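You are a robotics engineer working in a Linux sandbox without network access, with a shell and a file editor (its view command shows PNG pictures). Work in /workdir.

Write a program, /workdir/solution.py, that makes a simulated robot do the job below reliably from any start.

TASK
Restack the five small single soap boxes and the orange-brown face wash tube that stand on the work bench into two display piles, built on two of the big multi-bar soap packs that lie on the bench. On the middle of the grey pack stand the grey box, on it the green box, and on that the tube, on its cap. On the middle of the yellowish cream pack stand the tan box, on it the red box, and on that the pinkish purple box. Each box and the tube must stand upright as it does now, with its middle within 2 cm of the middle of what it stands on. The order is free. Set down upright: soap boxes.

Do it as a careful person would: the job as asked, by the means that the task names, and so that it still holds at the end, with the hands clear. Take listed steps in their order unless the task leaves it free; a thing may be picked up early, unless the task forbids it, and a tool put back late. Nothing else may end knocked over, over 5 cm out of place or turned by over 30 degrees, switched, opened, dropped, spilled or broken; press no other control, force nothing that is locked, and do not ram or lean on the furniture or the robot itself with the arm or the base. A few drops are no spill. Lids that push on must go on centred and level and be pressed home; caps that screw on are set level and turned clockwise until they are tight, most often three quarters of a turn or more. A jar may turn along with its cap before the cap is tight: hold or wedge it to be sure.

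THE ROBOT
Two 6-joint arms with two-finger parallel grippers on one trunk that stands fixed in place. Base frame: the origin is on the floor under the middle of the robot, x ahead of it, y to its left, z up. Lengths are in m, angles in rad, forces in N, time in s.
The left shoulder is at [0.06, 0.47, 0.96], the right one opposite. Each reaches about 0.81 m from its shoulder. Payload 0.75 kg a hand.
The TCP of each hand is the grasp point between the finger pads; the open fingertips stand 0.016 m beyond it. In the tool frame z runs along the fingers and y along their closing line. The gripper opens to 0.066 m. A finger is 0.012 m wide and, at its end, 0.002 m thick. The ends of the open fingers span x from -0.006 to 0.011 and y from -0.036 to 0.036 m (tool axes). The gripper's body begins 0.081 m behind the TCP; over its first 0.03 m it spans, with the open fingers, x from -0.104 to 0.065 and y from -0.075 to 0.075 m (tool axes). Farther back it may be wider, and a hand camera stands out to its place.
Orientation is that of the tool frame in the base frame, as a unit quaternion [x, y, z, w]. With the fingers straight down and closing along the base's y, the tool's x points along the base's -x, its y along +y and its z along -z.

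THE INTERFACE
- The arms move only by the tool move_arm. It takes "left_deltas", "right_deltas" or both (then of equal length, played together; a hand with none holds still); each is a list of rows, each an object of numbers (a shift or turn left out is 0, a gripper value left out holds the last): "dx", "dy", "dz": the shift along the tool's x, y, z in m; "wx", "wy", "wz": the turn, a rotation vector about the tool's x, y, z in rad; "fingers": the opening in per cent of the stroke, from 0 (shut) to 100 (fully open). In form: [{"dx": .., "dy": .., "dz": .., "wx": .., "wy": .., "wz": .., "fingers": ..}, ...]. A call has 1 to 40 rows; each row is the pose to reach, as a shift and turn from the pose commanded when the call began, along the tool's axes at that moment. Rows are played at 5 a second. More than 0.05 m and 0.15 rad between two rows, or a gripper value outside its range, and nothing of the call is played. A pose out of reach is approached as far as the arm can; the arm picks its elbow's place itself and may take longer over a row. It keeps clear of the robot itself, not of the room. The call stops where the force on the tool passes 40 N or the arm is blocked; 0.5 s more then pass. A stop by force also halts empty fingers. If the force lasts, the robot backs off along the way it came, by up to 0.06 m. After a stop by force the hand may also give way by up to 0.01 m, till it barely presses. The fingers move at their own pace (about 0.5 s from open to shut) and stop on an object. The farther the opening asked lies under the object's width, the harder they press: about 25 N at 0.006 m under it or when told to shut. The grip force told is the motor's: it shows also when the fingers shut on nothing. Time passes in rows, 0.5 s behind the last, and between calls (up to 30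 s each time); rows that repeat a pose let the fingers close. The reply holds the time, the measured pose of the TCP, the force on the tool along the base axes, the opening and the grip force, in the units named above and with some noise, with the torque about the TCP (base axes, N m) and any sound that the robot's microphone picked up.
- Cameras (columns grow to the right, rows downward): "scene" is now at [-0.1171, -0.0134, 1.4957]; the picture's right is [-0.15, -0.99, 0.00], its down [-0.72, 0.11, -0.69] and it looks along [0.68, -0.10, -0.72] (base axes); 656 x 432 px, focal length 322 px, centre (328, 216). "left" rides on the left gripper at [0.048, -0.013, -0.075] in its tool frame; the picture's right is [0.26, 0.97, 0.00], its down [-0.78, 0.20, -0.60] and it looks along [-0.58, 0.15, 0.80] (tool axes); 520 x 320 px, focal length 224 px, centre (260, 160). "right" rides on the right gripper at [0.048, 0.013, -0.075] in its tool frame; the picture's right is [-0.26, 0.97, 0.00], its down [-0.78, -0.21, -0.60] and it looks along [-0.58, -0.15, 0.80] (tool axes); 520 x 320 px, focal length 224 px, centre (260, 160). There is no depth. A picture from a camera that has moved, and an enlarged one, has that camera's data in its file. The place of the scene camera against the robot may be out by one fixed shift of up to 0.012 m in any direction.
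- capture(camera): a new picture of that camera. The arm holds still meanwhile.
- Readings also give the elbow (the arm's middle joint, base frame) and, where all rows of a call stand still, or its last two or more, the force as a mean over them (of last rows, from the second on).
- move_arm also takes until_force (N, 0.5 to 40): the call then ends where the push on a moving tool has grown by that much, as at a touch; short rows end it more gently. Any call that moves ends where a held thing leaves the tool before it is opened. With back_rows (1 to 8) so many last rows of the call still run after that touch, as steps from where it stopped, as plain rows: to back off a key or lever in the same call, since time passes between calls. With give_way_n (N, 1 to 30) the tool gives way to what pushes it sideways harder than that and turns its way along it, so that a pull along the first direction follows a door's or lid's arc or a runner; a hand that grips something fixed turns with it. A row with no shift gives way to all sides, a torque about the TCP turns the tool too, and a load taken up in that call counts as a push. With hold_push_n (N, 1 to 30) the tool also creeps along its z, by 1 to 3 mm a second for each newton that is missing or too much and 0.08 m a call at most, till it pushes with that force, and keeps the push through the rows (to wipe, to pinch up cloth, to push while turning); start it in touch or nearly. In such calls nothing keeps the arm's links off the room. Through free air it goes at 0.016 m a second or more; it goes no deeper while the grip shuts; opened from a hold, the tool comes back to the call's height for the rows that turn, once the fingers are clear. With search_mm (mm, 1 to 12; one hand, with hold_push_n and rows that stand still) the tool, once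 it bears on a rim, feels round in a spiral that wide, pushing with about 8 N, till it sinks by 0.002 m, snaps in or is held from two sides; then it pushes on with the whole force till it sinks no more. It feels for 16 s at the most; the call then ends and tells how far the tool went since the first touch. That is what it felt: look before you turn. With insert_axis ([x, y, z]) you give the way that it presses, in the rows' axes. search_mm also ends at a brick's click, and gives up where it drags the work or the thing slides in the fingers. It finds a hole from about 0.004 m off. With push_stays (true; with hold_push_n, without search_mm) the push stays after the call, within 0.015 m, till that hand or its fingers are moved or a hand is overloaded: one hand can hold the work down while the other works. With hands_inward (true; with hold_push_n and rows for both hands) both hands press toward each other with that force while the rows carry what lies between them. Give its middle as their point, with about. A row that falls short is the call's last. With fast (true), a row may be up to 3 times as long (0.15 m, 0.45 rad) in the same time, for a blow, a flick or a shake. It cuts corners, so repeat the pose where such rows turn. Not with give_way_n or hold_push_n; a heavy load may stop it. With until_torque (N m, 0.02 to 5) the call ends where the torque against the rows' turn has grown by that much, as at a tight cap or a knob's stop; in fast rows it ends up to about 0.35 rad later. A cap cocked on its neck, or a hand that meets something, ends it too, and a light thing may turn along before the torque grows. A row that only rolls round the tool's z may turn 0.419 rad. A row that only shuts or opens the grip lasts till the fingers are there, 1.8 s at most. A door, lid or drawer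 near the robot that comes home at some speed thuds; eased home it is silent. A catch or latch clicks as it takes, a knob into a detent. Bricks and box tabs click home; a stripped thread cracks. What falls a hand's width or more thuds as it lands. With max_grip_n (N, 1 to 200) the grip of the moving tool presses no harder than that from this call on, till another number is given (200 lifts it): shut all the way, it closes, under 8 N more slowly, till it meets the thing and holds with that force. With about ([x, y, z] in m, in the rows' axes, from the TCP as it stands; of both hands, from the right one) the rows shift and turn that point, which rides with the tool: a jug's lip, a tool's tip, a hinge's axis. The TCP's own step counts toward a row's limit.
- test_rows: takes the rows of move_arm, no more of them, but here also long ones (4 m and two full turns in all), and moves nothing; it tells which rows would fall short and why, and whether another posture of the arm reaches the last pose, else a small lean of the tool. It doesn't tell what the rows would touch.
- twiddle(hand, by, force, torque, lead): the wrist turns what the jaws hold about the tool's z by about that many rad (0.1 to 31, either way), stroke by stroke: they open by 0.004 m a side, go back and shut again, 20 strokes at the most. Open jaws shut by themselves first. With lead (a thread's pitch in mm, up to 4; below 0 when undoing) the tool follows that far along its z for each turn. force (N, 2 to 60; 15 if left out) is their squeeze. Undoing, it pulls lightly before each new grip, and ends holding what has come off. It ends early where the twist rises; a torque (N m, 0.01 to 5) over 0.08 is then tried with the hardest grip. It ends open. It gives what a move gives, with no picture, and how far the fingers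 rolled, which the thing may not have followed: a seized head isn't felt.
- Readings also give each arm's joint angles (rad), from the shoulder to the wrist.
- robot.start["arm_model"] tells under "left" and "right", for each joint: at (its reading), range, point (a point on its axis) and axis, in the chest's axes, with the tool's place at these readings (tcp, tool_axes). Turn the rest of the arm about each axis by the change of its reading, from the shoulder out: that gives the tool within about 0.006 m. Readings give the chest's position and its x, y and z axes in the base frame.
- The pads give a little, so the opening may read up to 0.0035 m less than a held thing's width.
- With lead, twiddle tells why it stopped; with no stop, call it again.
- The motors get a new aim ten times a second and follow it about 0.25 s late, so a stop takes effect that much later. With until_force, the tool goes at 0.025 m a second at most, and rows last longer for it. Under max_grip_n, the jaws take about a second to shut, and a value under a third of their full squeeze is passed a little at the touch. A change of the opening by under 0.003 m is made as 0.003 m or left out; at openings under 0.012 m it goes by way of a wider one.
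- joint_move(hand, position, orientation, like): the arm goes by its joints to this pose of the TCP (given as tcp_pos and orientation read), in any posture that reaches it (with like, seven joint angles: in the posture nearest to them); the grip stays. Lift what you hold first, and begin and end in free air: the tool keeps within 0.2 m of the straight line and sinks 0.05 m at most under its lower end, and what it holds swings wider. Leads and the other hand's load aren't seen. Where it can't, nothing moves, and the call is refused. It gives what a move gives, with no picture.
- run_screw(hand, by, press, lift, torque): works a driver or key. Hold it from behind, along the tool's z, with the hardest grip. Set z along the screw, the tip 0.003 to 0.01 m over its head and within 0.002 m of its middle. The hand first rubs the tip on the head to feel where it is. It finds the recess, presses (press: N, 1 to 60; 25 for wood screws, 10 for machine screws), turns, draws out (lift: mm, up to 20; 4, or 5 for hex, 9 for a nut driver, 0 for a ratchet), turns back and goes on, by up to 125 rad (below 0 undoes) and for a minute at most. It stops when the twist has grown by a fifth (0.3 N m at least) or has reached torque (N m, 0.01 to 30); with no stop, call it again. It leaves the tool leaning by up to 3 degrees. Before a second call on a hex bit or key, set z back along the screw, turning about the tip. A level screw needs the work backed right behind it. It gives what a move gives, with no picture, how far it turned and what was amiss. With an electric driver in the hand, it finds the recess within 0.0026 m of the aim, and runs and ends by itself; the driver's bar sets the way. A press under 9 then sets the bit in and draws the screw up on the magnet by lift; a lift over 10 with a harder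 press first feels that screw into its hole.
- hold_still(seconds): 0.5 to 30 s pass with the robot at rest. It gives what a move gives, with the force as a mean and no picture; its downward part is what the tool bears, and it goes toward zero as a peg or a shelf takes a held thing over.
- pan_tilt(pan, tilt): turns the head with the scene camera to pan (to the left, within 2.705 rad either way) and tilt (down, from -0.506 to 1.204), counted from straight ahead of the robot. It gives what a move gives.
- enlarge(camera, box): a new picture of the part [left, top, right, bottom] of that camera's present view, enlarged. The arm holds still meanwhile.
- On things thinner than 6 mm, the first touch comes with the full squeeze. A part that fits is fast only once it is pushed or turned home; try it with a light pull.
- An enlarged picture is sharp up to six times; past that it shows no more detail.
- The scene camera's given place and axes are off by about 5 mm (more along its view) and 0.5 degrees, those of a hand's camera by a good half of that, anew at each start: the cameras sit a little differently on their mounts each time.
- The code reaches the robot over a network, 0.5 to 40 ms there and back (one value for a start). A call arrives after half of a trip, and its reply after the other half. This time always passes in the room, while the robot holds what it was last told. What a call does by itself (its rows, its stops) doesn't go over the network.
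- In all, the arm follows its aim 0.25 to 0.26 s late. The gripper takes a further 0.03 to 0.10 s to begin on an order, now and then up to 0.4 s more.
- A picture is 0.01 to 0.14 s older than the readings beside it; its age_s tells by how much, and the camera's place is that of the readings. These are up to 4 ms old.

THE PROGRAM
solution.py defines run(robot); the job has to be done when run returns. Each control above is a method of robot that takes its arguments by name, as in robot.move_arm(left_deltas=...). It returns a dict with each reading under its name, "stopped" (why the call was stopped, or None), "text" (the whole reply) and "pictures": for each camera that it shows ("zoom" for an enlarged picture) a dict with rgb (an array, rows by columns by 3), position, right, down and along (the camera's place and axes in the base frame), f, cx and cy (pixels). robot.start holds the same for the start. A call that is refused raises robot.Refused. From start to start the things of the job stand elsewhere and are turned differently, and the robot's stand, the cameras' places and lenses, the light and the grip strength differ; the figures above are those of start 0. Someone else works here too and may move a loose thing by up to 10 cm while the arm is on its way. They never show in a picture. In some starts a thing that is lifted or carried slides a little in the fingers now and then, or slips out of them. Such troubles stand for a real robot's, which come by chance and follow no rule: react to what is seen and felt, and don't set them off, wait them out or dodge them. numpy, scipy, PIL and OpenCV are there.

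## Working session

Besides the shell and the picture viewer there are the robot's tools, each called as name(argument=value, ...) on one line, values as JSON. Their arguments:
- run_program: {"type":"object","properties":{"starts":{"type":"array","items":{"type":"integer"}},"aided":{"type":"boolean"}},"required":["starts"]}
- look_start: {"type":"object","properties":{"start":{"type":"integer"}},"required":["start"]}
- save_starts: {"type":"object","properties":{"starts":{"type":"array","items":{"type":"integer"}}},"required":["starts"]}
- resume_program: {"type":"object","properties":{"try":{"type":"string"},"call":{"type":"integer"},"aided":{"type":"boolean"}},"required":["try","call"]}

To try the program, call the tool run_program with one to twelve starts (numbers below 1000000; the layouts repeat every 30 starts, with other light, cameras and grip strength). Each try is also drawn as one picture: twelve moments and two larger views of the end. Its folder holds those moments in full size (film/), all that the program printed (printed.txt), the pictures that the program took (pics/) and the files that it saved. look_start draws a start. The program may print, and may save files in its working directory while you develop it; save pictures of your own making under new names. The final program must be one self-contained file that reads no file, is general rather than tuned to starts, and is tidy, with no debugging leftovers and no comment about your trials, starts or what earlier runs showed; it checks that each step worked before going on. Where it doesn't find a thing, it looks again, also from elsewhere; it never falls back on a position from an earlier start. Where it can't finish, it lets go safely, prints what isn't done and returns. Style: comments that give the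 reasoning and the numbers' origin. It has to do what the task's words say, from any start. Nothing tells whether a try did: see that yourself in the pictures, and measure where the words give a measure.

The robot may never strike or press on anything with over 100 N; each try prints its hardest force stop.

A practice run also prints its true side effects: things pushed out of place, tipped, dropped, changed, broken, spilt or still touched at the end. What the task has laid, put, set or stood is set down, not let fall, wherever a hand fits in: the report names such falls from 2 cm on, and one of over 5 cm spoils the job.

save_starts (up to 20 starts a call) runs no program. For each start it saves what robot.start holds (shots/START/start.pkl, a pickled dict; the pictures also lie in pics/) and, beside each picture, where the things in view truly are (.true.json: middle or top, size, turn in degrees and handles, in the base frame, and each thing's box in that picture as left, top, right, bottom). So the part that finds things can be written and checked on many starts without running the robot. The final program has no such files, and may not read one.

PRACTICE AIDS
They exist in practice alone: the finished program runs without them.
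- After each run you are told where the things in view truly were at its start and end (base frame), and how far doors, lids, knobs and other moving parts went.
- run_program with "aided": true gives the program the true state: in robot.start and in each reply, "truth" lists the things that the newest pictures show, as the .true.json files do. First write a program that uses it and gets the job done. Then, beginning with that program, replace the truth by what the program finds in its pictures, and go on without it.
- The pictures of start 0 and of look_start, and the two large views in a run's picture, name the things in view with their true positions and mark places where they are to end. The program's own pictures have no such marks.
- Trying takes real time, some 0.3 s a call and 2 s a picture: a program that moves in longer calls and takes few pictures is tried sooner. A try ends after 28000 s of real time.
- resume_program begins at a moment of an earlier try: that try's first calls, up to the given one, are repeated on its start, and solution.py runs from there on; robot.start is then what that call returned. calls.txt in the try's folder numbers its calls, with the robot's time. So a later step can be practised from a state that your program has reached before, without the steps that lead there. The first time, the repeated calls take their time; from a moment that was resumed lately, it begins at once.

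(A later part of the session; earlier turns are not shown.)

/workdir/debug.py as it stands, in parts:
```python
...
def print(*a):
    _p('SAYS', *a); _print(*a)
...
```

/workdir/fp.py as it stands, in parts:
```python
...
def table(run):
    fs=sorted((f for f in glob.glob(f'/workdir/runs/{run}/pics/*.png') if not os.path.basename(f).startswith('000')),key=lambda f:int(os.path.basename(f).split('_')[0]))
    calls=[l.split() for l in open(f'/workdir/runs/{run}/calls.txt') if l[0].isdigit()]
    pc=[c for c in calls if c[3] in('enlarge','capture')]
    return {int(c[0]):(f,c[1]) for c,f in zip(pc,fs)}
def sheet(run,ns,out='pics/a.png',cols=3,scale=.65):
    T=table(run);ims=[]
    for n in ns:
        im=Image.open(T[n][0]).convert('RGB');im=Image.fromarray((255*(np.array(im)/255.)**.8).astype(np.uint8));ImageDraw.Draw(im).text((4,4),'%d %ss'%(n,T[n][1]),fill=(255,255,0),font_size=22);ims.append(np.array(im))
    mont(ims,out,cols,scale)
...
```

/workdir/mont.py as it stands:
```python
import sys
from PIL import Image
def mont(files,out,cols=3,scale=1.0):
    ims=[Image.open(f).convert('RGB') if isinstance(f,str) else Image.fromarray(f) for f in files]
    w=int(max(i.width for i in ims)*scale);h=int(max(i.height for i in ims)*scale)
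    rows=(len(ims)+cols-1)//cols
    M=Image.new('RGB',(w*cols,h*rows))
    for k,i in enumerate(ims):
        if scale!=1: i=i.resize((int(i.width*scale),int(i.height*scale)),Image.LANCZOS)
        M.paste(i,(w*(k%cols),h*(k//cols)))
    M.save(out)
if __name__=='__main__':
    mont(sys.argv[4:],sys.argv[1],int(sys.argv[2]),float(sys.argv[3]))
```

run_program(starts=[222,223,224,225,226,227])

```text
start 222: the program ran to its end; ended at 405 s after 460 calls; force stops 0; side effects: none; picture: runs/055_start222/film.png
truly, at the start (base frame, m): menthol soap box middle [0.427, 0.17, 0.882], turned 90.0 degrees; dusty rose soap pack middle [0.532, 0.174, 0.879], turned -157.0 degrees; shea soap box middle [0.346, -0.061, 0.882], turned 90.0 degrees; dusty lemon soap pack middle [0.514, -0.081, 0.878], turned 47.0 degrees; aloe soap box middle [0.316, 0.168, 0.882], turned 90.0 degrees; tulsi soap box middle [0.419, -0.353, 0.882], turned 90.0 degrees; honey soap box middle [0.516, -0.305, 0.882], turned 90.0 degrees; clay face wash tube middle [0.425, 0.358, 0.935], turned 74.0 degrees
truly, at the end (base frame, m): menthol soap box middle [0.532, 0.172, 0.941], turned -52.0 degrees; dusty rose soap pack middle [0.532, 0.174, 0.879], turned -157.0 degrees; shea soap box middle [0.516, -0.08, 0.938], turned 92.0 degrees; dusty lemon soap pack middle [0.514, -0.081, 0.878], turned 47.0 degrees; aloe soap box middle [0.533, 0.173, 1.005], turned 128.0 degrees; tulsi soap box middle [0.518, -0.08, 1.002], turned 93.0 degrees; honey soap box middle [0.52, -0.081, 1.066], turned 55.0 degrees; clay face wash tube middle [0.533, 0.172, 1.122], turned -81.0 degrees; self-inking stamp middle [0.62, -0.47, 0.894], turned -90.0 degrees
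truly, parts that move: stamp's sprung foot slides from 0 (shut) to 12 (open) mm: -0 at the start, -0 to -0 on the way, -0 at the end; scan key slides from 0 (shut) to 2 (open) mm: -0 at the start, -0 to -0 on the way, -0 at the end; spray bottle trigger turns from 0 (shut) to 20 (open) degrees: -0 at the start, -0 to -0 on the way, -0 at the end; print key slides from 0 (shut) to 2 (open) mm: -0 at the start, -0 to -0 on the way, -0 at the end; top pedestal drawer slides from 0 (shut) to 455 (open) mm: 0 at the start, 0 to 0 on the way, 0 at the end; kitchen scale tare button slides from 0 (shut) to 2 (open) mm: -0 at the start, -0 to -0 on the way, -0 at the end
Both piles stand.

start 223: the program ran to its end; ended at 412 s after 437 calls; force stops 0; side effects: none; picture: runs/055_start223/film.png
truly, at the start (base frame, m): menthol soap box middle [0.377, 0.261, 0.882], turned 90.0 degrees; dusty rose soap pack middle [0.563, 0.224, 0.879], turned 126.0 degrees; shea soap box middle [0.421, -0.104, 0.882], turned 90.0 degrees; dusty lemon soap pack middle [0.567, 0.002, 0.878], turned 41.0 degrees; aloe soap box middle [0.47, 0.393, 0.882], turned 90.0 degrees; tulsi soap box middle [0.414, -0.245, 0.882], turned 90.0 degrees; honey soap box middle [0.57, -0.376, 0.882], turned 90.0 degrees; clay face wash tube middle [0.544, 0.476, 0.935], turned -123.0 degrees
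truly, at the end (base frame, m): menthol soap box middle [0.565, 0.223, 0.941], turned -90.0 degrees; dusty rose soap pack middle [0.563, 0.224, 0.879], turned 126.0 degrees; shea soap box middle [0.568, 0.001, 0.938], turned 130.0 degrees; dusty lemon soap pack middle [0.567, 0.002, 0.878], turned 41.0 degrees; aloe soap box middle [0.57, 0.224, 1.005], turned -75.0 degrees; tulsi soap box middle [0.57, 0.002, 1.002], turned 55.0 degrees; honey soap box middle [0.574, 0.001, 1.066], turned 48.0 degrees; clay face wash tube middle [0.572, 0.223, 1.122], turned 104.0 degrees
truly, parts that move: stamp's sprung foot slides from 0 (shut) to 12 (open) mm: -0 at the start, -0 to -0 on the way, -0 at the end; scan key slides from 0 (shut) to 2 (open) mm: -0 at the start, -0 to -0 on the way, -0 at the end; label printer lid turns from 0 (shut) to 105 (open) degrees: -0 at the start, -0 to -0 on the way, -0 at the end; spray bottle trigger turns from 0 (shut) to 20 (open) degrees: -0 at the start, -0 to -0 on the way, -0 at the end; kitchen scale tare button slides from 0 (shut) to 2 (open) mm: -0 at the start, -0 to -0 on the way, -0 at the end; print key slides from 0 (shut) to 2 (open) mm: -0 at the start, -0 to -0 on the way, -0 at the end; top pedestal drawer slides from 0 (shut) to 455 (open) mm: 0 at the start, 0 to 0 on the way, 0 at the end
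Both piles stand.

start 224: the program ran to its end; ended at 405 s after 460 calls; force stops 0; side effects: none; picture: runs/055_start224/film.png
truly, at the start (base frame, m): menthol soap box middle [0.399, 0.17, 0.882], turned 90.0 degrees; dusty rose soap pack middle [0.491, 0.131, 0.879], turned -10.0 degrees; shea soap box middle [0.372, -0.119, 0.882], turned 90.0 degrees; dusty lemon soap pack middle [0.483, -0.113, 0.878], turned -84.0 degrees; aloe soap box middle [0.34, 0.306, 0.882], turned 90.0 degrees; tulsi soap box middle [0.319, -0.183, 0.882], turned 90.0 degrees; honey soap box middle [0.495, -0.38, 0.882], turned 90.0 degrees; clay face wash tube middle [0.451, 0.512, 0.935], turned 121.0 degrees
truly, at the end (base frame, m): menthol soap box middle [0.494, 0.129, 0.941], turned 111.0 degrees; dusty rose soap pack middle [0.491, 0.131, 0.879], turned -10.0 degrees; shea soap box middle [0.516, -0.038, 0.938], turned 150.0 degrees; dusty lemon soap pack middle [0.517, -0.038, 0.878], turned -83.0 degrees; aloe soap box middle [0.496, 0.13, 1.005], turned 111.0 degrees; tulsi soap box middle [0.517, -0.037, 1.002], turned 82.0 degrees; honey soap box middle [0.515, -0.035, 1.066], turned -120.0 degrees; clay face wash tube middle [0.494, 0.129, 1.122], turned 104.0 degrees
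truly, parts that move: stamp's sprung foot slides from 0 (shut) to 12 (open) mm: -0 at the start, -0 to -0 on the way, -0 at the end; print key slides from 0 (shut) to 2 (open) mm: -0 at the start, -0 to -0 on the way, -0 at the end; label printer lid turns from 0 (shut) to 105 (open) degrees: -0 at the start, -0 to -0 on the way, -0 at the end; scan key slides from 0 (shut) to 2 (open) mm: -0 at the start, -0 to -0 on the way, -0 at the end; kitchen scale tare button slides from 0 (shut) to 2 (open) mm: -0 at the start, -0 to -0 on the way, -0 at the end; top pedestal drawer slides from 0 (shut) to 455 (open) mm: 0 at the start, 0 to 0 on the way, 0 at the end; spray bottle trigger turns from 0 (shut) to 20 (open) degrees: -0 at the start, -0 to -0 on the way, -0 at the end
Trouble: the cream pack is no longer where it was.
Both piles stand.

start 225: the program ran to its end; ended at 374 s after 431 calls; force stops 0; side effects: none; picture: runs/055_start225/film.png
truly, at the start (base frame, m): menthol soap box middle [0.355, 0.032, 0.882], turned 90.0 degrees; dusty rose soap pack middle [0.529, 0.071, 0.879], turned 98.0 degrees; shea soap box middle [0.347, -0.252, 0.882], turned 90.0 degrees; dusty lemon soap pack middle [0.476, -0.156, 0.878], turned 110.0 degrees; aloe soap box middle [0.351, 0.223, 0.882], turned 90.0 degrees; tulsi soap box middle [0.328, -0.361, 0.882], turned 90.0 degrees; honey soap box middle [0.493, -0.505, 0.882], turned 90.0 degrees; clay face wash tube middle [0.455, 0.409, 0.935], turned 145.0 degrees
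truly, at the end (base frame, m): menthol soap box middle [0.529, 0.069, 0.941], turned 114.0 degrees; dusty rose soap pack middle [0.529, 0.071, 0.879], turned 98.0 degrees; shea soap box middle [0.478, -0.153, 0.938], turned -123.0 degrees; dusty lemon soap pack middle [0.476, -0.156, 0.878], turned 110.0 degrees; aloe soap box middle [0.533, 0.07, 1.005], turned 114.0 degrees; tulsi soap box middle [0.481, -0.155, 1.002], turned 57.0 degrees; honey soap box middle [0.485, -0.156, 1.066], turned 57.0 degrees; clay face wash tube middle [0.537, 0.07, 1.122], turned 99.0 degrees
truly, parts that move: stamp's sprung foot slides from 0 (shut) to 12 (open) mm: -0 at the start, -0 to -0 on the way, -0 at the end; label printer lid turns from 0 (shut) to 105 (open) degrees: -0 at the start, -0 to -0 on the way, -0 at the end; scan key slides from 0 (shut) to 2 (open) mm: -0 at the start, -0 to -0 on the way, -0 at the end; spray bottle trigger turns from 0 (shut) to 20 (open) degrees: -0 at the start, -0 to -0 on the way, -0 at the end; kitchen scale tare button slides from 0 (shut) to 2 (open) mm: -0 at the start, -0 to -0 on the way, -0 at the end; print key slides from 0 (shut) to 2 (open) mm: -0 at the start, -0 to -0 on the way, -0 at the end; top pedestal drawer slides from 0 (shut) to 455 (open) mm: 0 at the start, 0 to 0 on the way, 0 at the end
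Both piles stand.

start 226: the program ran to its end; ended at 376 s after 440 calls; force stops 0; side effects: none; picture: runs/055_start226/film.png
truly, at the start (base frame, m): menthol soap box middle [0.444, -0.034, 0.882], turned 90.0 degrees; dusty rose soap pack middle [0.514, 0.103, 0.879], turned 48.0 degrees; shea soap box middle [0.369, -0.048, 0.882], turned 90.0 degrees; dusty lemon soap pack middle [0.5, -0.152, 0.878], turned -92.0 degrees; aloe soap box middle [0.39, 0.262, 0.882], turned 90.0 degrees; tulsi soap box middle [0.405, -0.432, 0.882], turned 90.0 degrees; honey soap box middle [0.517, -0.353, 0.882], turned 90.0 degrees; clay face wash tube middle [0.425, 0.408, 0.935], turned -61.0 degrees; shelf care card middle [0.62, -0.32, 0.85], turned -90.0 degrees
truly, at the end (base frame, m): menthol soap box middle [0.516, 0.1, 0.941], turned 94.0 degrees; dusty rose soap pack middle [0.514, 0.103, 0.879], turned 48.0 degrees; shea soap box middle [0.501, -0.15, 0.938], turned 79.0 degrees; dusty lemon soap pack middle [0.5, -0.152, 0.878], turned -93.0 degrees; aloe soap box middle [0.519, 0.1, 1.005], turned -78.0 degrees; tulsi soap box middle [0.504, -0.151, 1.002], turned -93.0 degrees; honey soap box middle [0.509, -0.153, 1.066], turned 57.0 degrees; clay face wash tube middle [0.52, 0.1, 1.122], turned -78.0 degrees
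truly, parts that move: stamp's sprung foot slides from 0 (shut) to 12 (open) mm: -0 at the start, -0 to -0 on the way, -0 at the end; print key slides from 0 (shut) to 2 (open) mm: -0 at the start, -0 to -0 on the way, -0 at the end; label printer lid turns from 0 (shut) to 105 (open) degrees: -0 at the start, -0 to -0 on the way, -0 at the end; spray bottle trigger turns from 0 (shut) to 20 (open) degrees: -0 at the start, -0 to -0 on the way, -0 at the end; scan key slides from 0 (shut) to 2 (open) mm: -0 at the start, -0 to -0 on the way, -0 at the end; top pedestal drawer slides from 0 (shut) to 455 (open) mm: 0 at the start, 0 to 0 on the way, 0 at the end; kitchen scale tare button slides from 0 (shut) to 2 (open) mm: -0 at the start, -0 to -0 on the way, -0 at the end
Both piles stand.

start 227: the program ran to its end; ended at 538 s after 542 calls; force stops 0; side effects: none; picture: runs/055_start227/film.png
truly, at the start (base frame, m): menthol soap box middle [0.483, 0.01, 0.882], turned 90.0 degrees; dusty rose soap pack middle [0.634, 0.031, 0.879], turned 87.0 degrees; shea soap box middle [0.469, -0.336, 0.882], turned 90.0 degrees; dusty lemon soap pack middle [0.59, -0.144, 0.878], turned 59.0 degrees; aloe soap box middle [0.499, 0.245, 0.882], turned 90.0 degrees; tulsi soap box middle [0.573, -0.326, 0.882], turned 90.0 degrees; honey soap box middle [0.603, -0.529, 0.882], turned 90.0 degrees; clay face wash tube middle [0.607, 0.124, 0.935], turned 163.0 degrees
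truly, at the end (base frame, m): menthol soap box middle [0.633, 0.03, 0.941], turned 125.0 degrees; dusty rose soap pack middle [0.634, 0.031, 0.879], turned 87.0 degrees; shea soap box middle [0.592, -0.144, 0.938], turned 75.0 degrees; dusty lemon soap pack middle [0.59, -0.144, 0.878], turned 59.0 degrees; aloe soap box middle [0.635, 0.03, 1.005], turned 133.0 degrees; tulsi soap box middle [0.593, -0.143, 1.002], turned 52.0 degrees; honey soap box middle [0.594, -0.143, 1.066], turned -128.0 degrees; clay face wash tube middle [0.634, 0.029, 1.122], turned 34.0 degrees
truly, parts that move: stamp's sprung foot slides from 0 (shut) to 12 (open) mm: -0 at the start, -0 to -0 on the way, -0 at the end; kitchen scale tare button slides from 0 (shut) to 2 (open) mm: -0 at the start, -0 to -0 on the way, -0 at the end; scan key slides from 0 (shut) to 2 (open) mm: -0 at the start, -0 to -0 on the way, -0 at the end; print key slides from 0 (shut) to 2 (open) mm: -0 at the start, -0 to -0 on the way, -0 at the end; spray bottle trigger turns from 0 (shut) to 20 (open) degrees: -0 at the start, -0 to -0 on the way, -0 at the end; label printer lid turns from 0 (shut) to 105 (open) degrees: -0 at the start, -0 to -0 on the way, -0 at the end; top pedestal drawer slides from 0 (shut) to 455 (open) mm: 0 at the start, 0 to 0 on the way, 0 at the end
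Both piles stand.
```

View /workdir/runs/053_start213/film.png

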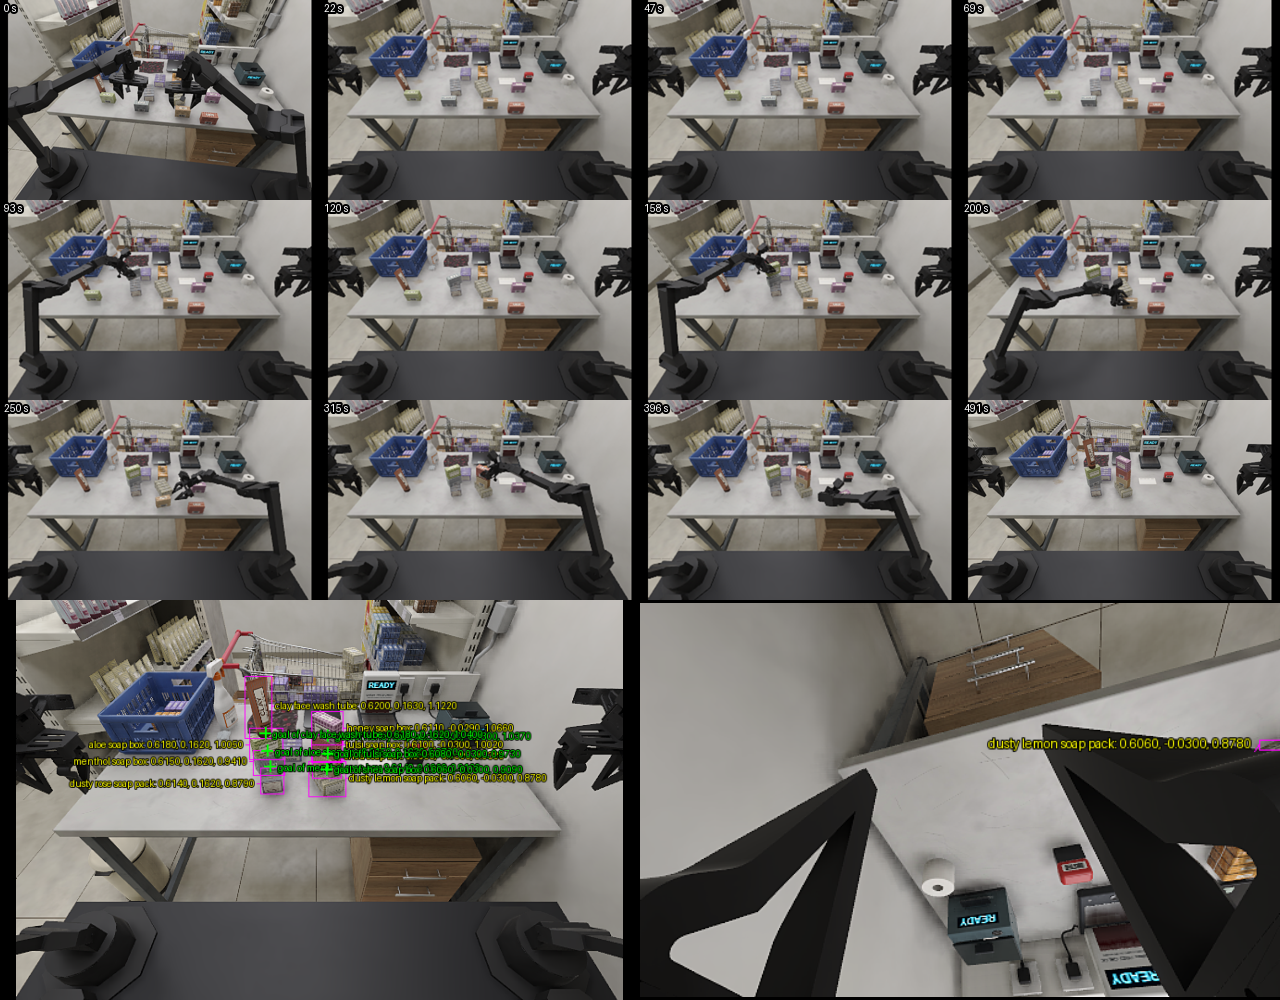

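View /workdir/runs/054_start220/film.png

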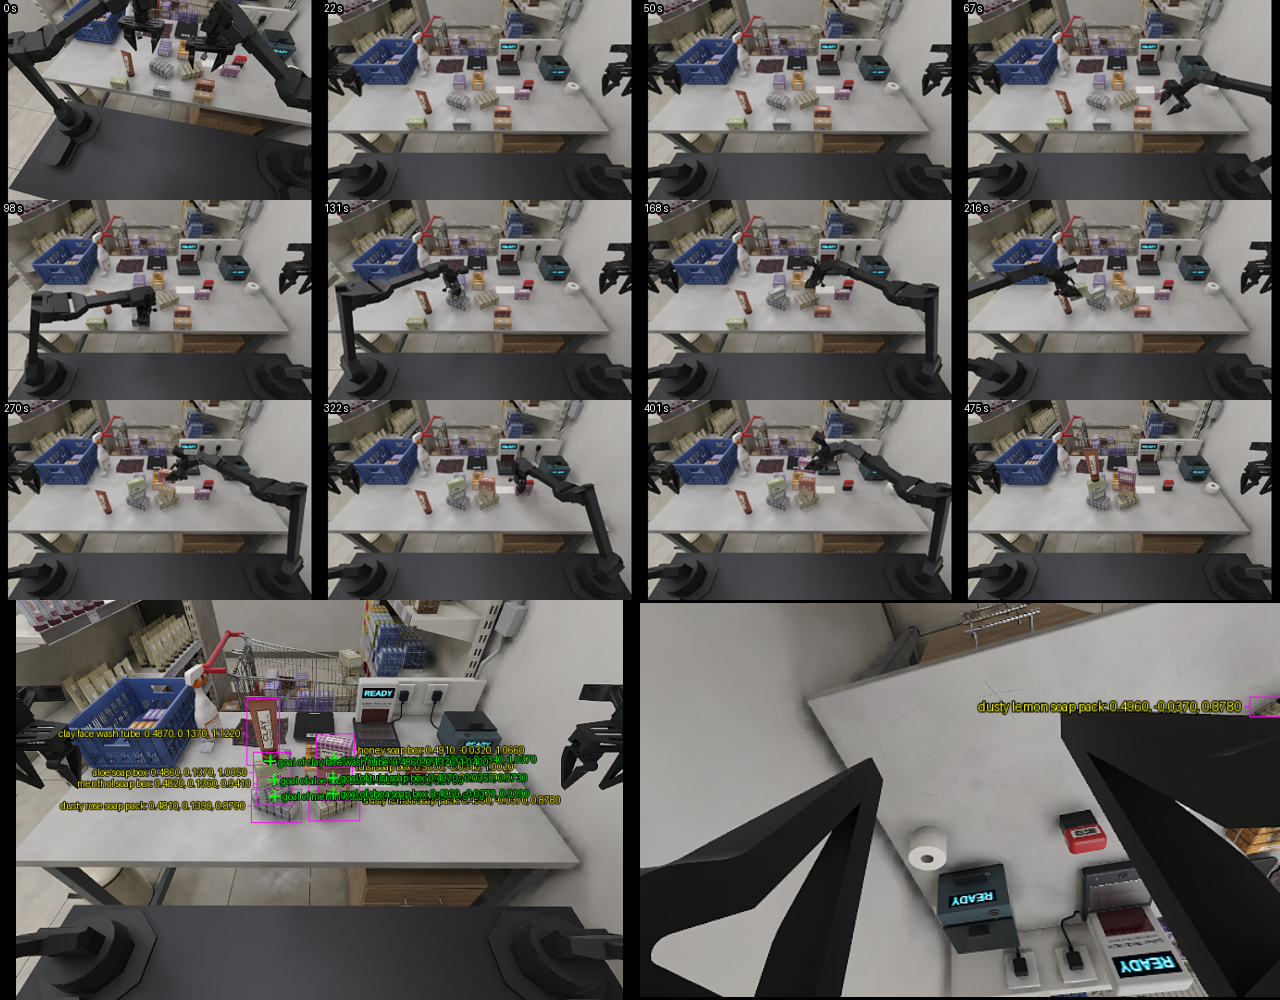

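```bash
cd /workdir && cat fp.py; ls runs/053_start213 runs/053_start213/pics | head -20; grep -v "enlarge" runs/053_start213/calls.txt | awk '{printf "%s:%s:%s ", $1,$2,substr($4,1,4)}' | fold -w 200
```

```text
# fp.py RUN calls... : montage of a final run's pictures by call number
import glob,os,sys,json
import numpy as np
from PIL import Image,ImageDraw
from mont import mont
def table(run):
    fs=sorted((f for f in glob.glob(f'/workdir/runs/{run}/pics/*.png') if not os.path.basename(f).startswith('000')),key=lambda f:int(os.path.basename(f).split('_')[0]))
    calls=[l.split() for l in open(f'/workdir/runs/{run}/calls.txt') if l[0].isdigit()]
    pc=[c for c in calls if c[3] in('enlarge','capture')]
    return {int(c[0]):(f,c[1]) for c,f in zip(pc,fs)}
def sheet(run,ns,out='pics/a.png',cols=3,scale=.65):
    T=table(run);ims=[]
    for n in ns:
        im=Image.open(T[n][0]).convert('RGB');im=Image.fromarray((255*(np.array(im)/255.)**.8).astype(np.uint8));ImageDraw.Draw(im).text((4,4),'%d %ss'%(n,T[n][1]),fill=(255,255,0),font_size=22);ims.append(np.array(im))
    mont(ims,out,cols,scale)
if __name__=='__main__': sheet(sys.argv[1],[int(a) for a in sys.argv[2:]])
runs/053_start213:
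calls.txt
film
film.png
pics
printed.txt
solution.py

runs/053_start213/pics:
000_left.json
000_left.png
000_right.json
000_right.png
000_scene.json
000_scene.png
008_scene.json
008_scene.png
009_zoom.json
009_zoom.png
010_zoom.json
1:0.8:join 2:3.7:move 3:4.5:join 4:8.2:move 5:9.3:pan_ 6:10.3:hold 7:10.3:capt 32:28.3:move 38:29.5:capt 39:35.1:move 46:36.2:capt 47:40.8:move 53:42.0:capt 54:47.4:move 55:48.1:join 56:52.1:move 63:5
3.2:capt 64:57.3:move 71:58.4:capt 72:62.8:move 79:63.8:capt 80:68.7:move 81:69.5:join 82:74.9:move 91:76.3:capt 92:80.2:move 95:80.7:capt 96:82.2:move 97:82.2:capt 98:83.9:move 99:83.9:capt 100:85.1:
move 101:85.2:capt 103:87.2:move 104:87.2:capt 106:90.0:move 107:90.0:capt 109:93.3:move 110:93.3:capt 114:98.7:move 115:98.8:capt 118:103.2:move 119:104.2:move 120:104.2:capt 124:108.3:move 125:109.4
:move 126:110.5:move 127:111.7:move 128:113.6:move 129:115.3:move 130:119.8:move 131:120.6:join 143:131.0:move 149:132.0:capt 150:135.5:move 153:135.8:capt 154:137.2:move 155:137.3:capt 156:138.9:move
 157:138.9:capt 158:140.2:move 159:140.2:capt 161:142.3:move 162:142.3:capt 164:148.2:move 165:148.3:capt 167:153.7:move 168:153.7:capt 173:158.1:move 174:159.0:move 175:159.1:capt 178:162.4:move 179:
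163.4:move 180:163.4:capt 185:165.4:move 186:166.8:move 187:167.9:move 188:169.0:move 189:170.9:move 190:172.7:move 191:177.0:move 192:177.7:join 204:188.4:move 212:189.6:capt 213:192.8:move 217:193.3
:capt 218:194.8:move 219:194.8:capt 220:196.4:move 221:196.4:capt 222:197.7:move 223:197.7:capt 225:199.8:move 226:199.8:capt 229:203.4:move 230:204.3:move 231:205.4:move 232:206.5:move 233:207.7:move
 234:208.8:move 235:210.7:move 236:212.4:move 240:213.0:capt 241:214.4:move 242:214.4:capt 243:216.1:move 244:216.1:capt 245:217.4:move 246:217.4:capt 248:219.6:move 249:219.6:capt 251:222.7:move 252:
223.5:join 253:225.2:move 254:230.9:move 255:231.7:join 273:245.2:move 281:246.5:capt 282:250.2:move 285:250.6:capt 286:252.1:move 287:252.1:capt 288:253.7:move 289:253.7:capt 290:255.0:move 291:255.0
:capt 293:257.0:move 294:257.1:capt 296:259.7:move 297:259.7:capt 299:263.6:move 300:263.6:capt 304:266.5:move 305:267.4:move 306:267.4:capt 309:269.2:move 310:269.3:capt 314:271.0:move 315:271.9:move
 316:273.0:move 317:274.2:move 318:275.3:move 319:277.2:move 320:282.4:move 321:283.1:join 333:290.1:move 341:291.4:capt 342:295.3:move 344:295.6:capt 345:297.0:move 346:297.1:capt 347:298.7:move 348:
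298.7:capt 349:300.0:move 350:300.1:capt 352:302.1:move 353:302.1:capt 355:306.2:move 356:306.2:capt 358:309.9:move 359:309.9:capt 364:312.8:move 365:312.8:capt 368:314.9:move 369:314.9:capt 374:317.0
:move 375:318.1:move 376:320.1:move 377:322.0:move 378:323.7:move 379:328.5:move 380:329.2:join 392:338.9:move 400:340.6:capt 401:344.5:move 403:344.7:capt 404:346.2:move 405:346.2:capt 406:347.9:move
 407:347.9:capt 408:349.2:move 409:349.2:capt 411:351.4:move 412:351.4:capt 414:354.6:move 415:354.7:capt 418:357.6:move 419:358.5:move 420:358.5:capt 423:360.4:move 424:360.4:capt 427:362.1:move 428:
363.1:move 429:364.2:move 430:365.3:move 431:367.3:move 432:369.0:move 433:374.7:move 434:375.5:join 446:387.0:move 454:388.7:capt 455:393.0:move 457:393.3:capt 458:394.8:move 459:394.8:capt 460:396.4
:move 461:396.5:capt 462:397.7:move 463:397.8:capt 465:399.8:move 466:399.8:capt 468:405.5:move 469:405.5:capt 471:409.0:move 472:409.0:capt 478:412.3:move 479:413.3:move 480:413.3:capt 483:415.3:move
 484:415.3:capt 490:417.5:move 491:418.5:move 492:419.4:move 493:420.3:move 494:420.4:capt 506:424.5:move 507:424.5:capt 513:427.8:move 514:428.8:move 515:428.8:capt 518:430.9:move 519:430.9:capt 525:
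433.2:move 526:434.2:move 527:435.3:move 528:436.4:move 529:437.5:move 530:439.5:move 531:441.4:move 532:446.4:move 533:447.1:join 545:453.2:move 550:454.2:capt 551:457.5:move 553:457.7:capt 554:459.3
:move 555:459.3:capt 556:461.0:move 557:461.0:capt 558:462.6:move 560:464.5:move 562:469.4:move 564:472.4:move 569:475.2:move 571:476.6:move 576:478.5:move 577:479.6:move 578:480.8:move 579:481.9:move
 580:483.8:move 581:488.2:move 582:488.9:join 
```

```bash
cd /workdir && python - <<'E'
from fp import *
sheet('053_start213',[481,484,485,489,494,495],'pics/a.png')
E
grep -v "enlarge" runs/054_start220/calls.txt | awk '$1>325 && $1<490{printf "%s:%s:%s ", $1,$2,substr($4,1,4)}' | fold -w 200
```

```text
326:282.2:move 327:284.1:move 328:285.9:move 329:290.6:move 330:291.3:join 342:304.3:move 350:305.9:capt 351:312.6:move 353:312.8:capt 354:314.3:move 355:315.2:move 356:315.2:capt 357:316.9:move 358:3
17.8:move 359:317.9:capt 360:319.7:move 361:319.7:capt 363:321.8:move 364:321.8:capt 366:329.5:move 367:329.5:capt 369:331.9:capt 371:338.7:move 372:339.6:move 373:340.6:move 374:341.5:move 375:342.4:
move 376:343.5:move 377:344.4:move 378:345.3:move 379:346.3:move 380:347.2:move 381:348.1:move 382:349.2:move 383:350.1:move 384:351.0:move 385:352.0:move 386:352.9:move 387:354.0:move 388:354.9:move 
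389:356.0:move 390:356.9:move 391:357.8:move 392:358.9:move 393:360.1:move 394:361.2:move 395:363.5:move 396:365.4:move 397:368.8:move 398:369.5:join 411:377.1:move 419:378.7:capt 420:382.5:move 422:3
82.6:capt 423:384.1:move 424:385.0:move 425:385.9:move 426:386.0:capt 427:387.6:move 428:387.6:capt 429:389.1:move 430:389.1:capt 432:391.3:move 433:391.3:capt 435:396.2:move 436:396.2:capt 438:400.9:
move 439:400.9:capt 445:404.3:move 446:405.2:move 447:405.2:capt 450:407.2:move 451:408.1:move 452:408.1:capt 458:410.6:move 459:411.5:move 460:412.4:move 461:413.5:move 462:415.5:move 463:417.4:move 
464:419.1:move 465:423.6:move 466:424.4:join 478:431.8:move 487:433.6:capt 488:437.9:move 
```

View /workdir/pics/a.png

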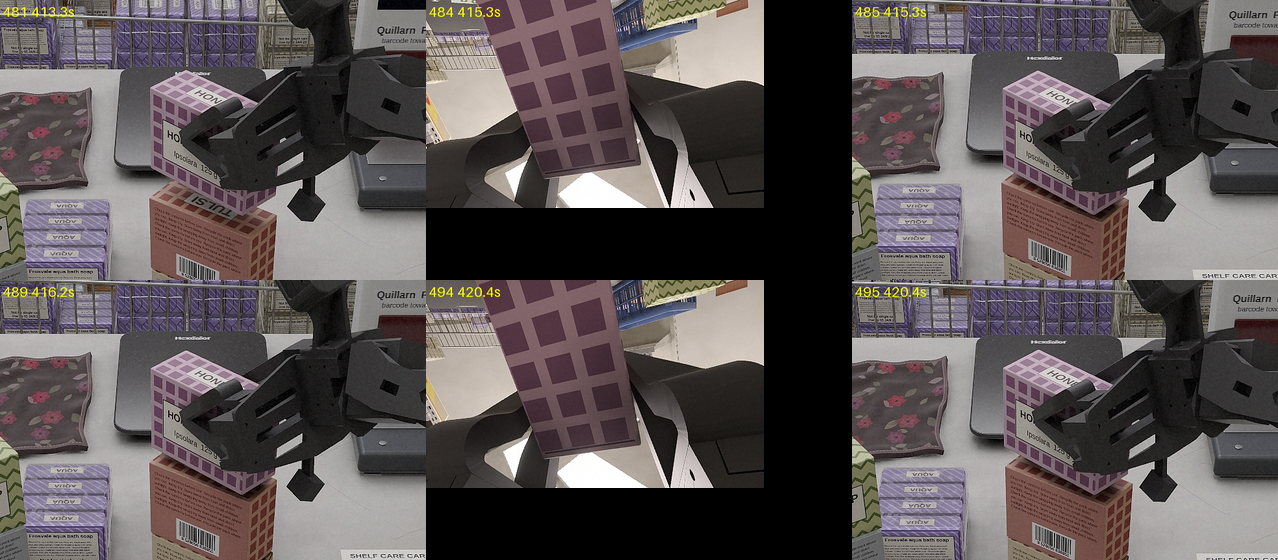

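```bash
cd /workdir && python - <<'E'
from fp import *
T=table('054_start220');print([n for n in T if 360<n<412])
sheet('054_start220',[364,365,367,368,370,410],'pics/a.png')
E
```

```text
[361, 362, 364, 365, 367, 368, 369, 370, 399, 400, 401, 402, 403, 404, 405, 406, 407, 408, 409, 410]
```

View /workdir/pics/a.png

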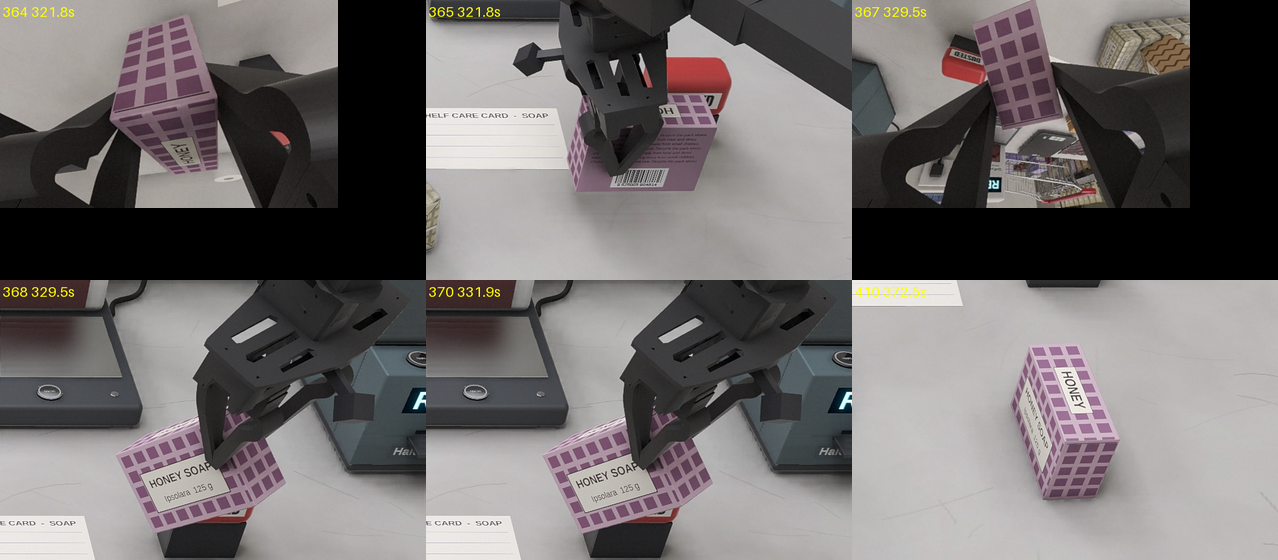

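```bash
cd /workdir && python - <<'E'
from fp import *
import re
ims=[]
for run in ['053_start211','054_start221','053_start213']:
    calls=[l.split() for l in open(f'runs/{run}/calls.txt') if l[0].isdigit()]
    T=table(run)
    # stretches of enlargements longer than a plain refresh mark a new search
    k=[];n=0
    for c in calls:
        if c[3]=='enlarge': n+=1
        else:
            if n>13 and int(c[0])>60: k.append((int(c[0])-1,n,c[1]))
            n=0
    print(run,k)
    for last,_,t in k:
        for m in (last-1,last):
            im=Image.open(T[m][0]).convert('RGB');ImageDraw.Draw(im).text((4,4),'%s %d %ss'%(run[-3:],m,T[m][1]),fill=(255,0,0),font_size=26);ims.append(np.array(im))
mont(ims,'pics/a.png',4,.48)
E
```

```text
053_start211 [(131, 17, '110.8'), (176, 17, '152.4')]
054_start221 [(256, 14, '223.9')]
053_start213 [(272, 17, '245.2')]
```

View /workdir/pics/a.png

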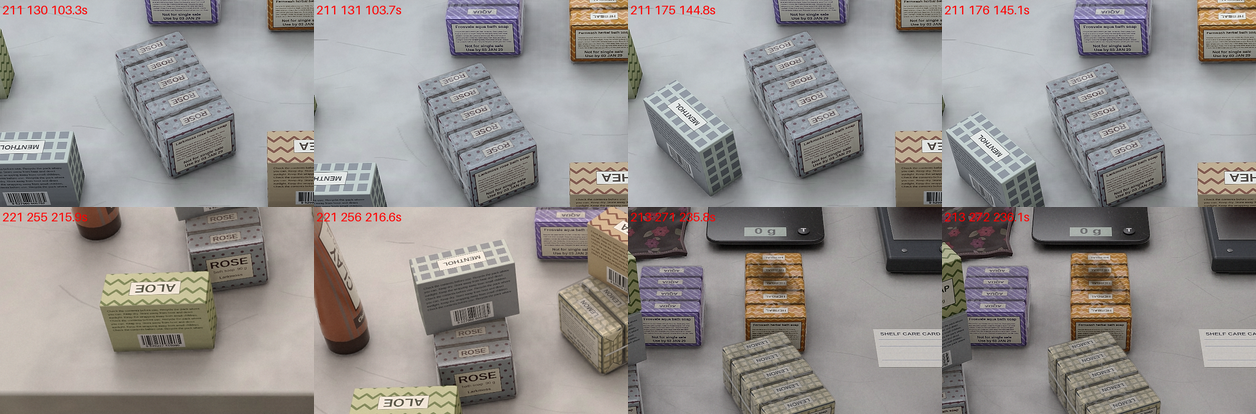

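run_program(starts=[228,229,230,231,232,233])

```text
start 228: the program ran to its end; ended at 517 s after 579 calls; force stops 0; side effects: none; picture: runs/056_start228/film.png
truly, at the start (base frame, m): menthol soap box middle [0.375, 0.248, 0.882], turned 90.0 degrees; dusty rose soap pack middle [0.528, 0.149, 0.879], turned 137.0 degrees; shea soap box middle [0.339, -0.033, 0.882], turned 90.0 degrees; dusty lemon soap pack middle [0.511, -0.059, 0.878], turned -16.0 degrees; aloe soap box middle [0.374, 0.373, 0.882], turned 90.0 degrees; tulsi soap box middle [0.396, -0.127, 0.882], turned 90.0 degrees; honey soap box middle [0.42, -0.333, 0.882], turned 90.0 degrees; clay face wash tube middle [0.536, 0.34, 0.935], turned -33.0 degrees; roll of labels middle [0.6, -0.61, 0.877], turned 90.0 degrees; self-inking stamp middle [0.62, -0.32, 0.894], turned -90.0 degrees; dusty aqua soap pack middle [0.67, 0.15, 0.878], turned 90.0 degrees
truly, at the end (base frame, m): menthol soap box middle [0.531, 0.148, 0.941], turned -50.0 degrees; dusty rose soap pack middle [0.528, 0.149, 0.879], turned 137.0 degrees; shea soap box middle [0.512, -0.06, 0.938], turned 113.0 degrees; dusty lemon soap pack middle [0.511, -0.059, 0.878], turned -16.0 degrees; aloe soap box middle [0.534, 0.148, 1.005], turned 114.0 degrees; tulsi soap box middle [0.515, -0.059, 1.002], turned 90.0 degrees; honey soap box middle [0.518, -0.058, 1.066], turned -113.0 degrees; clay face wash tube middle [0.537, 0.149, 1.122], turned -72.0 degrees
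truly, parts that move: stamp's sprung foot slides from 0 (shut) to 12 (open) mm: -0 at the start, -0 to -0 on the way, -0 at the end; print key slides from 0 (shut) to 2 (open) mm: -0 at the start, -0 to -0 on the way, -0 at the end; scan key slides from 0 (shut) to 2 (open) mm: -0 at the start, -0 to -0 on the way, -0 at the end; kitchen scale tare button slides from 0 (shut) to 2 (open) mm: -0 at the start, -0 to -0 on the way, -0 at the end; top pedestal drawer slides from 0 (shut) to 455 (open) mm: 0 at the start, 0 to 0 on the way, 0 at the end; spray bottle trigger turns from 0 (shut) to 20 (open) degrees: -0 at the start, -0 to -0 on the way, -0 at the end
Trouble: the left arm fell short (stopped in row 10 (left hand): the held thing left the tool; the commanded pose is now the measured one).
Trouble: the right arm fell short (stopped in row 7 (right hand): the held thing left the tool; the commanded pose is now the measured one).
Both piles stand.

start 229: the program ran to its end; ended at 457 s after 513 calls; force stops 0; side effects: none; picture: runs/056_start229/film.png
truly, at the start (base frame, m): menthol soap box middle [0.329, 0.112, 0.882], turned 90.0 degrees; dusty rose soap pack middle [0.474, 0.154, 0.879], turned -86.0 degrees; shea soap box middle [0.354, -0.007, 0.882], turned 90.0 degrees; dusty lemon soap pack middle [0.491, -0.017, 0.878], turned -144.0 degrees; aloe soap box middle [0.344, 0.277, 0.882], turned 90.0 degrees; tulsi soap box middle [0.335, -0.202, 0.882], turned 90.0 degrees; honey soap box middle [0.417, -0.219, 0.882], turned 90.0 degrees; clay face wash tube middle [0.42, 0.246, 0.935], turned 59.0 degrees
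truly, at the end (base frame, m): menthol soap box middle [0.476, 0.153, 0.941], turned 103.0 degrees; dusty rose soap pack middle [0.474, 0.154, 0.879], turned -86.0 degrees; shea soap box middle [0.493, -0.016, 0.938], turned 66.0 degrees; dusty lemon soap pack middle [0.491, -0.017, 0.878], turned -144.0 degrees; aloe soap box middle [0.479, 0.153, 1.005], turned 111.0 degrees; tulsi soap box middle [0.495, -0.017, 1.002], turned 81.0 degrees; honey soap box middle [0.499, -0.016, 1.066], turned 51.0 degrees; clay face wash tube middle [0.479, 0.154, 1.122], turned 103.0 degrees
truly, parts that move: stamp's sprung foot slides from 0 (shut) to 12 (open) mm: -0 at the start, -0 to -0 on the way, -0 at the end; scan key slides from 0 (shut) to 2 (open) mm: -0 at the start, -0 to -0 on the way, -0 at the end; kitchen scale tare button slides from 0 (shut) to 2 (open) mm: -0 at the start, -0 to -0 on the way, -0 at the end
Trouble: the right arm fell short (stopped in row 9 (right hand): the held thing left the tool; the commanded pose is now the measured one).
Both piles stand.

start 230: the program ran to its end; ended at 628 s after 640 calls; force stops 0; side effects: none; picture: runs/056_start230/film.png
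truly, at the start (base frame, m): menthol soap box middle [0.388, 0.182, 0.882], turned 90.0 degrees; dusty rose soap pack middle [0.586, 0.09, 0.879], turned 96.0 degrees; shea soap box middle [0.428, -0.148, 0.882], turned 90.0 degrees; dusty lemon soap pack middle [0.565, -0.074, 0.878], turned 95.0 degrees; aloe soap box middle [0.357, 0.335, 0.882], turned 90.0 degrees; tulsi soap box middle [0.418, -0.293, 0.882], turned 90.0 degrees; honey soap box middle [0.544, -0.299, 0.882], turned 90.0 degrees; clay face wash tube middle [0.474, 0.455, 0.935], turned -107.0 degrees
truly, at the end (base frame, m): menthol soap box middle [0.585, 0.089, 0.941], turned -61.0 degrees; dusty rose soap pack middle [0.586, 0.09, 0.879], turned 96.0 degrees; shea soap box middle [0.567, -0.072, 0.938], turned -107.0 degrees; dusty lemon soap pack middle [0.565, -0.074, 0.878], turned 95.0 degrees; aloe soap box middle [0.589, 0.089, 1.005], turned -39.0 degrees; tulsi soap box middle [0.571, -0.072, 1.002], turned -108.0 degrees; honey soap box middle [0.576, -0.073, 1.066], turned -130.0 degrees; clay face wash tube middle [0.59, 0.088, 1.122], turned 118.0 degrees
truly, parts that move: stamp's sprung foot slides from 0 (shut) to 12 (open) mm: -0 at the start, -0 to -0 on the way, -0 at the end; scan key slides from 0 (shut) to 2 (open) mm: -0 at the start, -0 to -0 on the way, -0 at the end; print key slides from 0 (shut) to 2 (open) mm: -0 at the start, -0 to -0 on the way, -0 at the end; kitchen scale tare button slides from 0 (shut) to 2 (open) mm: -0 at the start, -0 to -0 on the way, -0 at the end; spray bottle trigger turns from 0 (shut) to 20 (open) degrees: -0 at the start, -0 to -0 on the way, -0 at the end; label printer lid turns from 0 (shut) to 105 (open) degrees: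 -0 at the start, -0 to -0 on the way, -0 at the end; top pedestal drawer slides from 0 (shut) to 455 (open) mm: 0 at the start, 0 to 0 on the way, 0 at the end
Trouble: the purple box can't be set down there as it is held.
Both piles stand.

start 231: the program ran to its end; ended at 407 s after 450 calls; force stops 0; side effects: none; picture: runs/056_start231/film.png
truly, at the start (base frame, m): menthol soap box middle [0.386, 0.194, 0.882], turned 90.0 degrees; dusty rose soap pack middle [0.527, 0.169, 0.879], turned -8.0 degrees; shea soap box middle [0.405, -0.063, 0.882], turned 90.0 degrees; dusty lemon soap pack middle [0.53, -0.021, 0.878], turned 44.0 degrees; aloe soap box middle [0.474, 0.326, 0.882], turned 90.0 degrees; tulsi soap box middle [0.357, -0.207, 0.882], turned 90.0 degrees; honey soap box middle [0.521, -0.309, 0.882], turned 90.0 degrees; clay face wash tube middle [0.578, 0.317, 0.935], turned 174.0 degrees
truly, at the end (base frame, m): menthol soap box middle [0.529, 0.167, 0.941], turned 172.0 degrees; dusty rose soap pack middle [0.527, 0.169, 0.879], turned -8.0 degrees; shea soap box middle [0.532, -0.022, 0.938], turned 126.0 degrees; dusty lemon soap pack middle [0.53, -0.021, 0.878], turned 44.0 degrees; aloe soap box middle [0.53, 0.167, 1.005], turned 142.0 degrees; tulsi soap box middle [0.534, -0.02, 1.002], turned 66.0 degrees; honey soap box middle [0.539, -0.021, 1.066], turned 43.0 degrees; clay face wash tube middle [0.53, 0.166, 1.122], turned -159.0 degrees
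truly, parts that move: stamp's sprung foot slides from 0 (shut) to 12 (open) mm: -0 at the start, -0 to -0 on the way, -0 at the end; scan key slides from 0 (shut) to 2 (open) mm: -0 at the start, -0 to -0 on the way, -0 at the end; label printer lid turns from 0 (shut) to 105 (open) degrees: -0 at the start, -0 to -0 on the way, -0 at the end; kitchen scale tare button slides from 0 (shut) to 2 (open) mm: -0 at the start, -0 to -0 on the way, -0 at the end; print key slides from 0 (shut) to 2 (open) mm: -0 at the start, -0 to -0 on the way, -0 at the end; top pedestal drawer slides from 0 (shut) to 455 (open) mm: 0 at the start, 0 to 0 on the way, 0 at the end; spray bottle trigger turns from 0 (shut) to 20 (open) degrees: -0 at the start, -0 to -0 on the way, -0 at the end
Both piles stand.

start 232: the program ran to its end; ended at 504 s after 518 calls; force stops 0; side effects: none; picture: runs/056_start232/film.png
truly, at the start (base frame, m): menthol soap box middle [0.449, 0.151, 0.882], turned 90.0 degrees; dusty rose soap pack middle [0.595, 0.264, 0.879], turned -16.0 degrees; shea soap box middle [0.458, -0.019, 0.882], turned 90.0 degrees; dusty lemon soap pack middle [0.605, 0.008, 0.878], turned -23.0 degrees; aloe soap box middle [0.472, 0.397, 0.882], turned 90.0 degrees; tulsi soap box middle [0.619, -0.275, 0.882], turned 90.0 degrees; honey soap box middle [0.458, -0.227, 0.882], turned 90.0 degrees; clay face wash tube middle [0.5, 0.481, 0.935], turned -1.0 degrees
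truly, at the end (base frame, m): menthol soap box middle [0.598, 0.263, 0.941], turned 98.0 degrees; dusty rose soap pack middle [0.595, 0.264, 0.879], turned -16.0 degrees; shea soap box middle [0.604, 0.007, 0.938], turned 120.0 degrees; dusty lemon soap pack middle [0.605, 0.008, 0.878], turned -23.0 degrees; aloe soap box middle [0.6, 0.264, 1.005], turned -67.0 degrees; tulsi soap box middle [0.609, 0.008, 1.002], turned -120.0 degrees; honey soap box middle [0.616, 0.009, 1.066], turned 53.0 degrees; clay face wash tube middle [0.602, 0.264, 1.122], turned 32.0 degrees
truly, parts that move: stamp's sprung foot slides from 0 (shut) to 12 (open) mm: -0 at the start, -0 to -0 on the way, -0 at the end; spray bottle trigger turns from 0 (shut) to 20 (open) degrees: -0 at the start, -0 to -0 on the way, -0 at the end; scan key slides from 0 (shut) to 2 (open) mm: -0 at the start, -0 to -0 on the way, -0 at the end; kitchen scale tare button slides from 0 (shut) to 2 (open) mm: -0 at the start, -0 to -0 on the way, -0 at the end; label printer lid turns from 0 (shut) to 105 (open) degrees: -0 at the start, -0 to -0 on the way, -0 at the end; top pedestal drawer slides from 0 (shut) to 455 (open) mm: 0 at the start, 0 to 0 on the way, 0 at the end
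Both piles stand.

start 233: the program ran to its end; ended at 392 s after 446 calls; force stops 0; side effects: none; picture: runs/056_start233/film.png
truly, at the start (base frame, m): menthol soap box middle [0.366, 0.178, 0.882], turned 90.0 degrees; dusty rose soap pack middle [0.477, 0.152, 0.879], turned -75.0 degrees; shea soap box middle [0.315, -0.067, 0.882], turned 90.0 degrees; dusty lemon soap pack middle [0.507, -0.181, 0.878], turned -166.0 degrees; aloe soap box middle [0.484, 0.362, 0.882], turned 90.0 degrees; tulsi soap box middle [0.413, -0.179, 0.882], turned 90.0 degrees; honey soap box middle [0.384, -0.332, 0.882], turned 90.0 degrees; clay face wash tube middle [0.421, 0.473, 0.935], turned -127.0 degrees
truly, at the end (base frame, m): menthol soap box middle [0.477, 0.152, 0.941], turned 83.0 degrees; dusty rose soap pack middle [0.477, 0.152, 0.879], turned -75.0 degrees; shea soap box middle [0.51, -0.18, 0.938], turned 58.0 degrees; dusty lemon soap pack middle [0.507, -0.181, 0.878], turned -166.0 degrees; aloe soap box middle [0.478, 0.152, 1.005], turned -82.0 degrees; tulsi soap box middle [0.51, -0.179, 1.002], turned -144.0 degrees; honey soap box middle [0.514, -0.181, 1.066], turned 43.0 degrees; clay face wash tube middle [0.478, 0.152, 1.122], turned 106.0 degrees
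truly, parts that move: stamp's sprung foot slides from 0 (shut) to 12 (open) mm: -0 at the start, -0 to -0 on the way, -0 at the end; kitchen scale tare button slides from 0 (shut) to 2 (open) mm: -0 at the start, -0 to -0 on the way, -0 at the end; scan key slides from 0 (shut) to 2 (open) mm: -0 at the start, -0 to -0 on the way, -0 at the end; print key slides from 0 (shut) to 2 (open) mm: -0 at the start, -0 to -0 on the way, -0 at the end; top pedestal drawer slides from 0 (shut) to 455 (open) mm: 0 at the start, 0 to 0 on the way, 0 at the end
Both piles stand.
```

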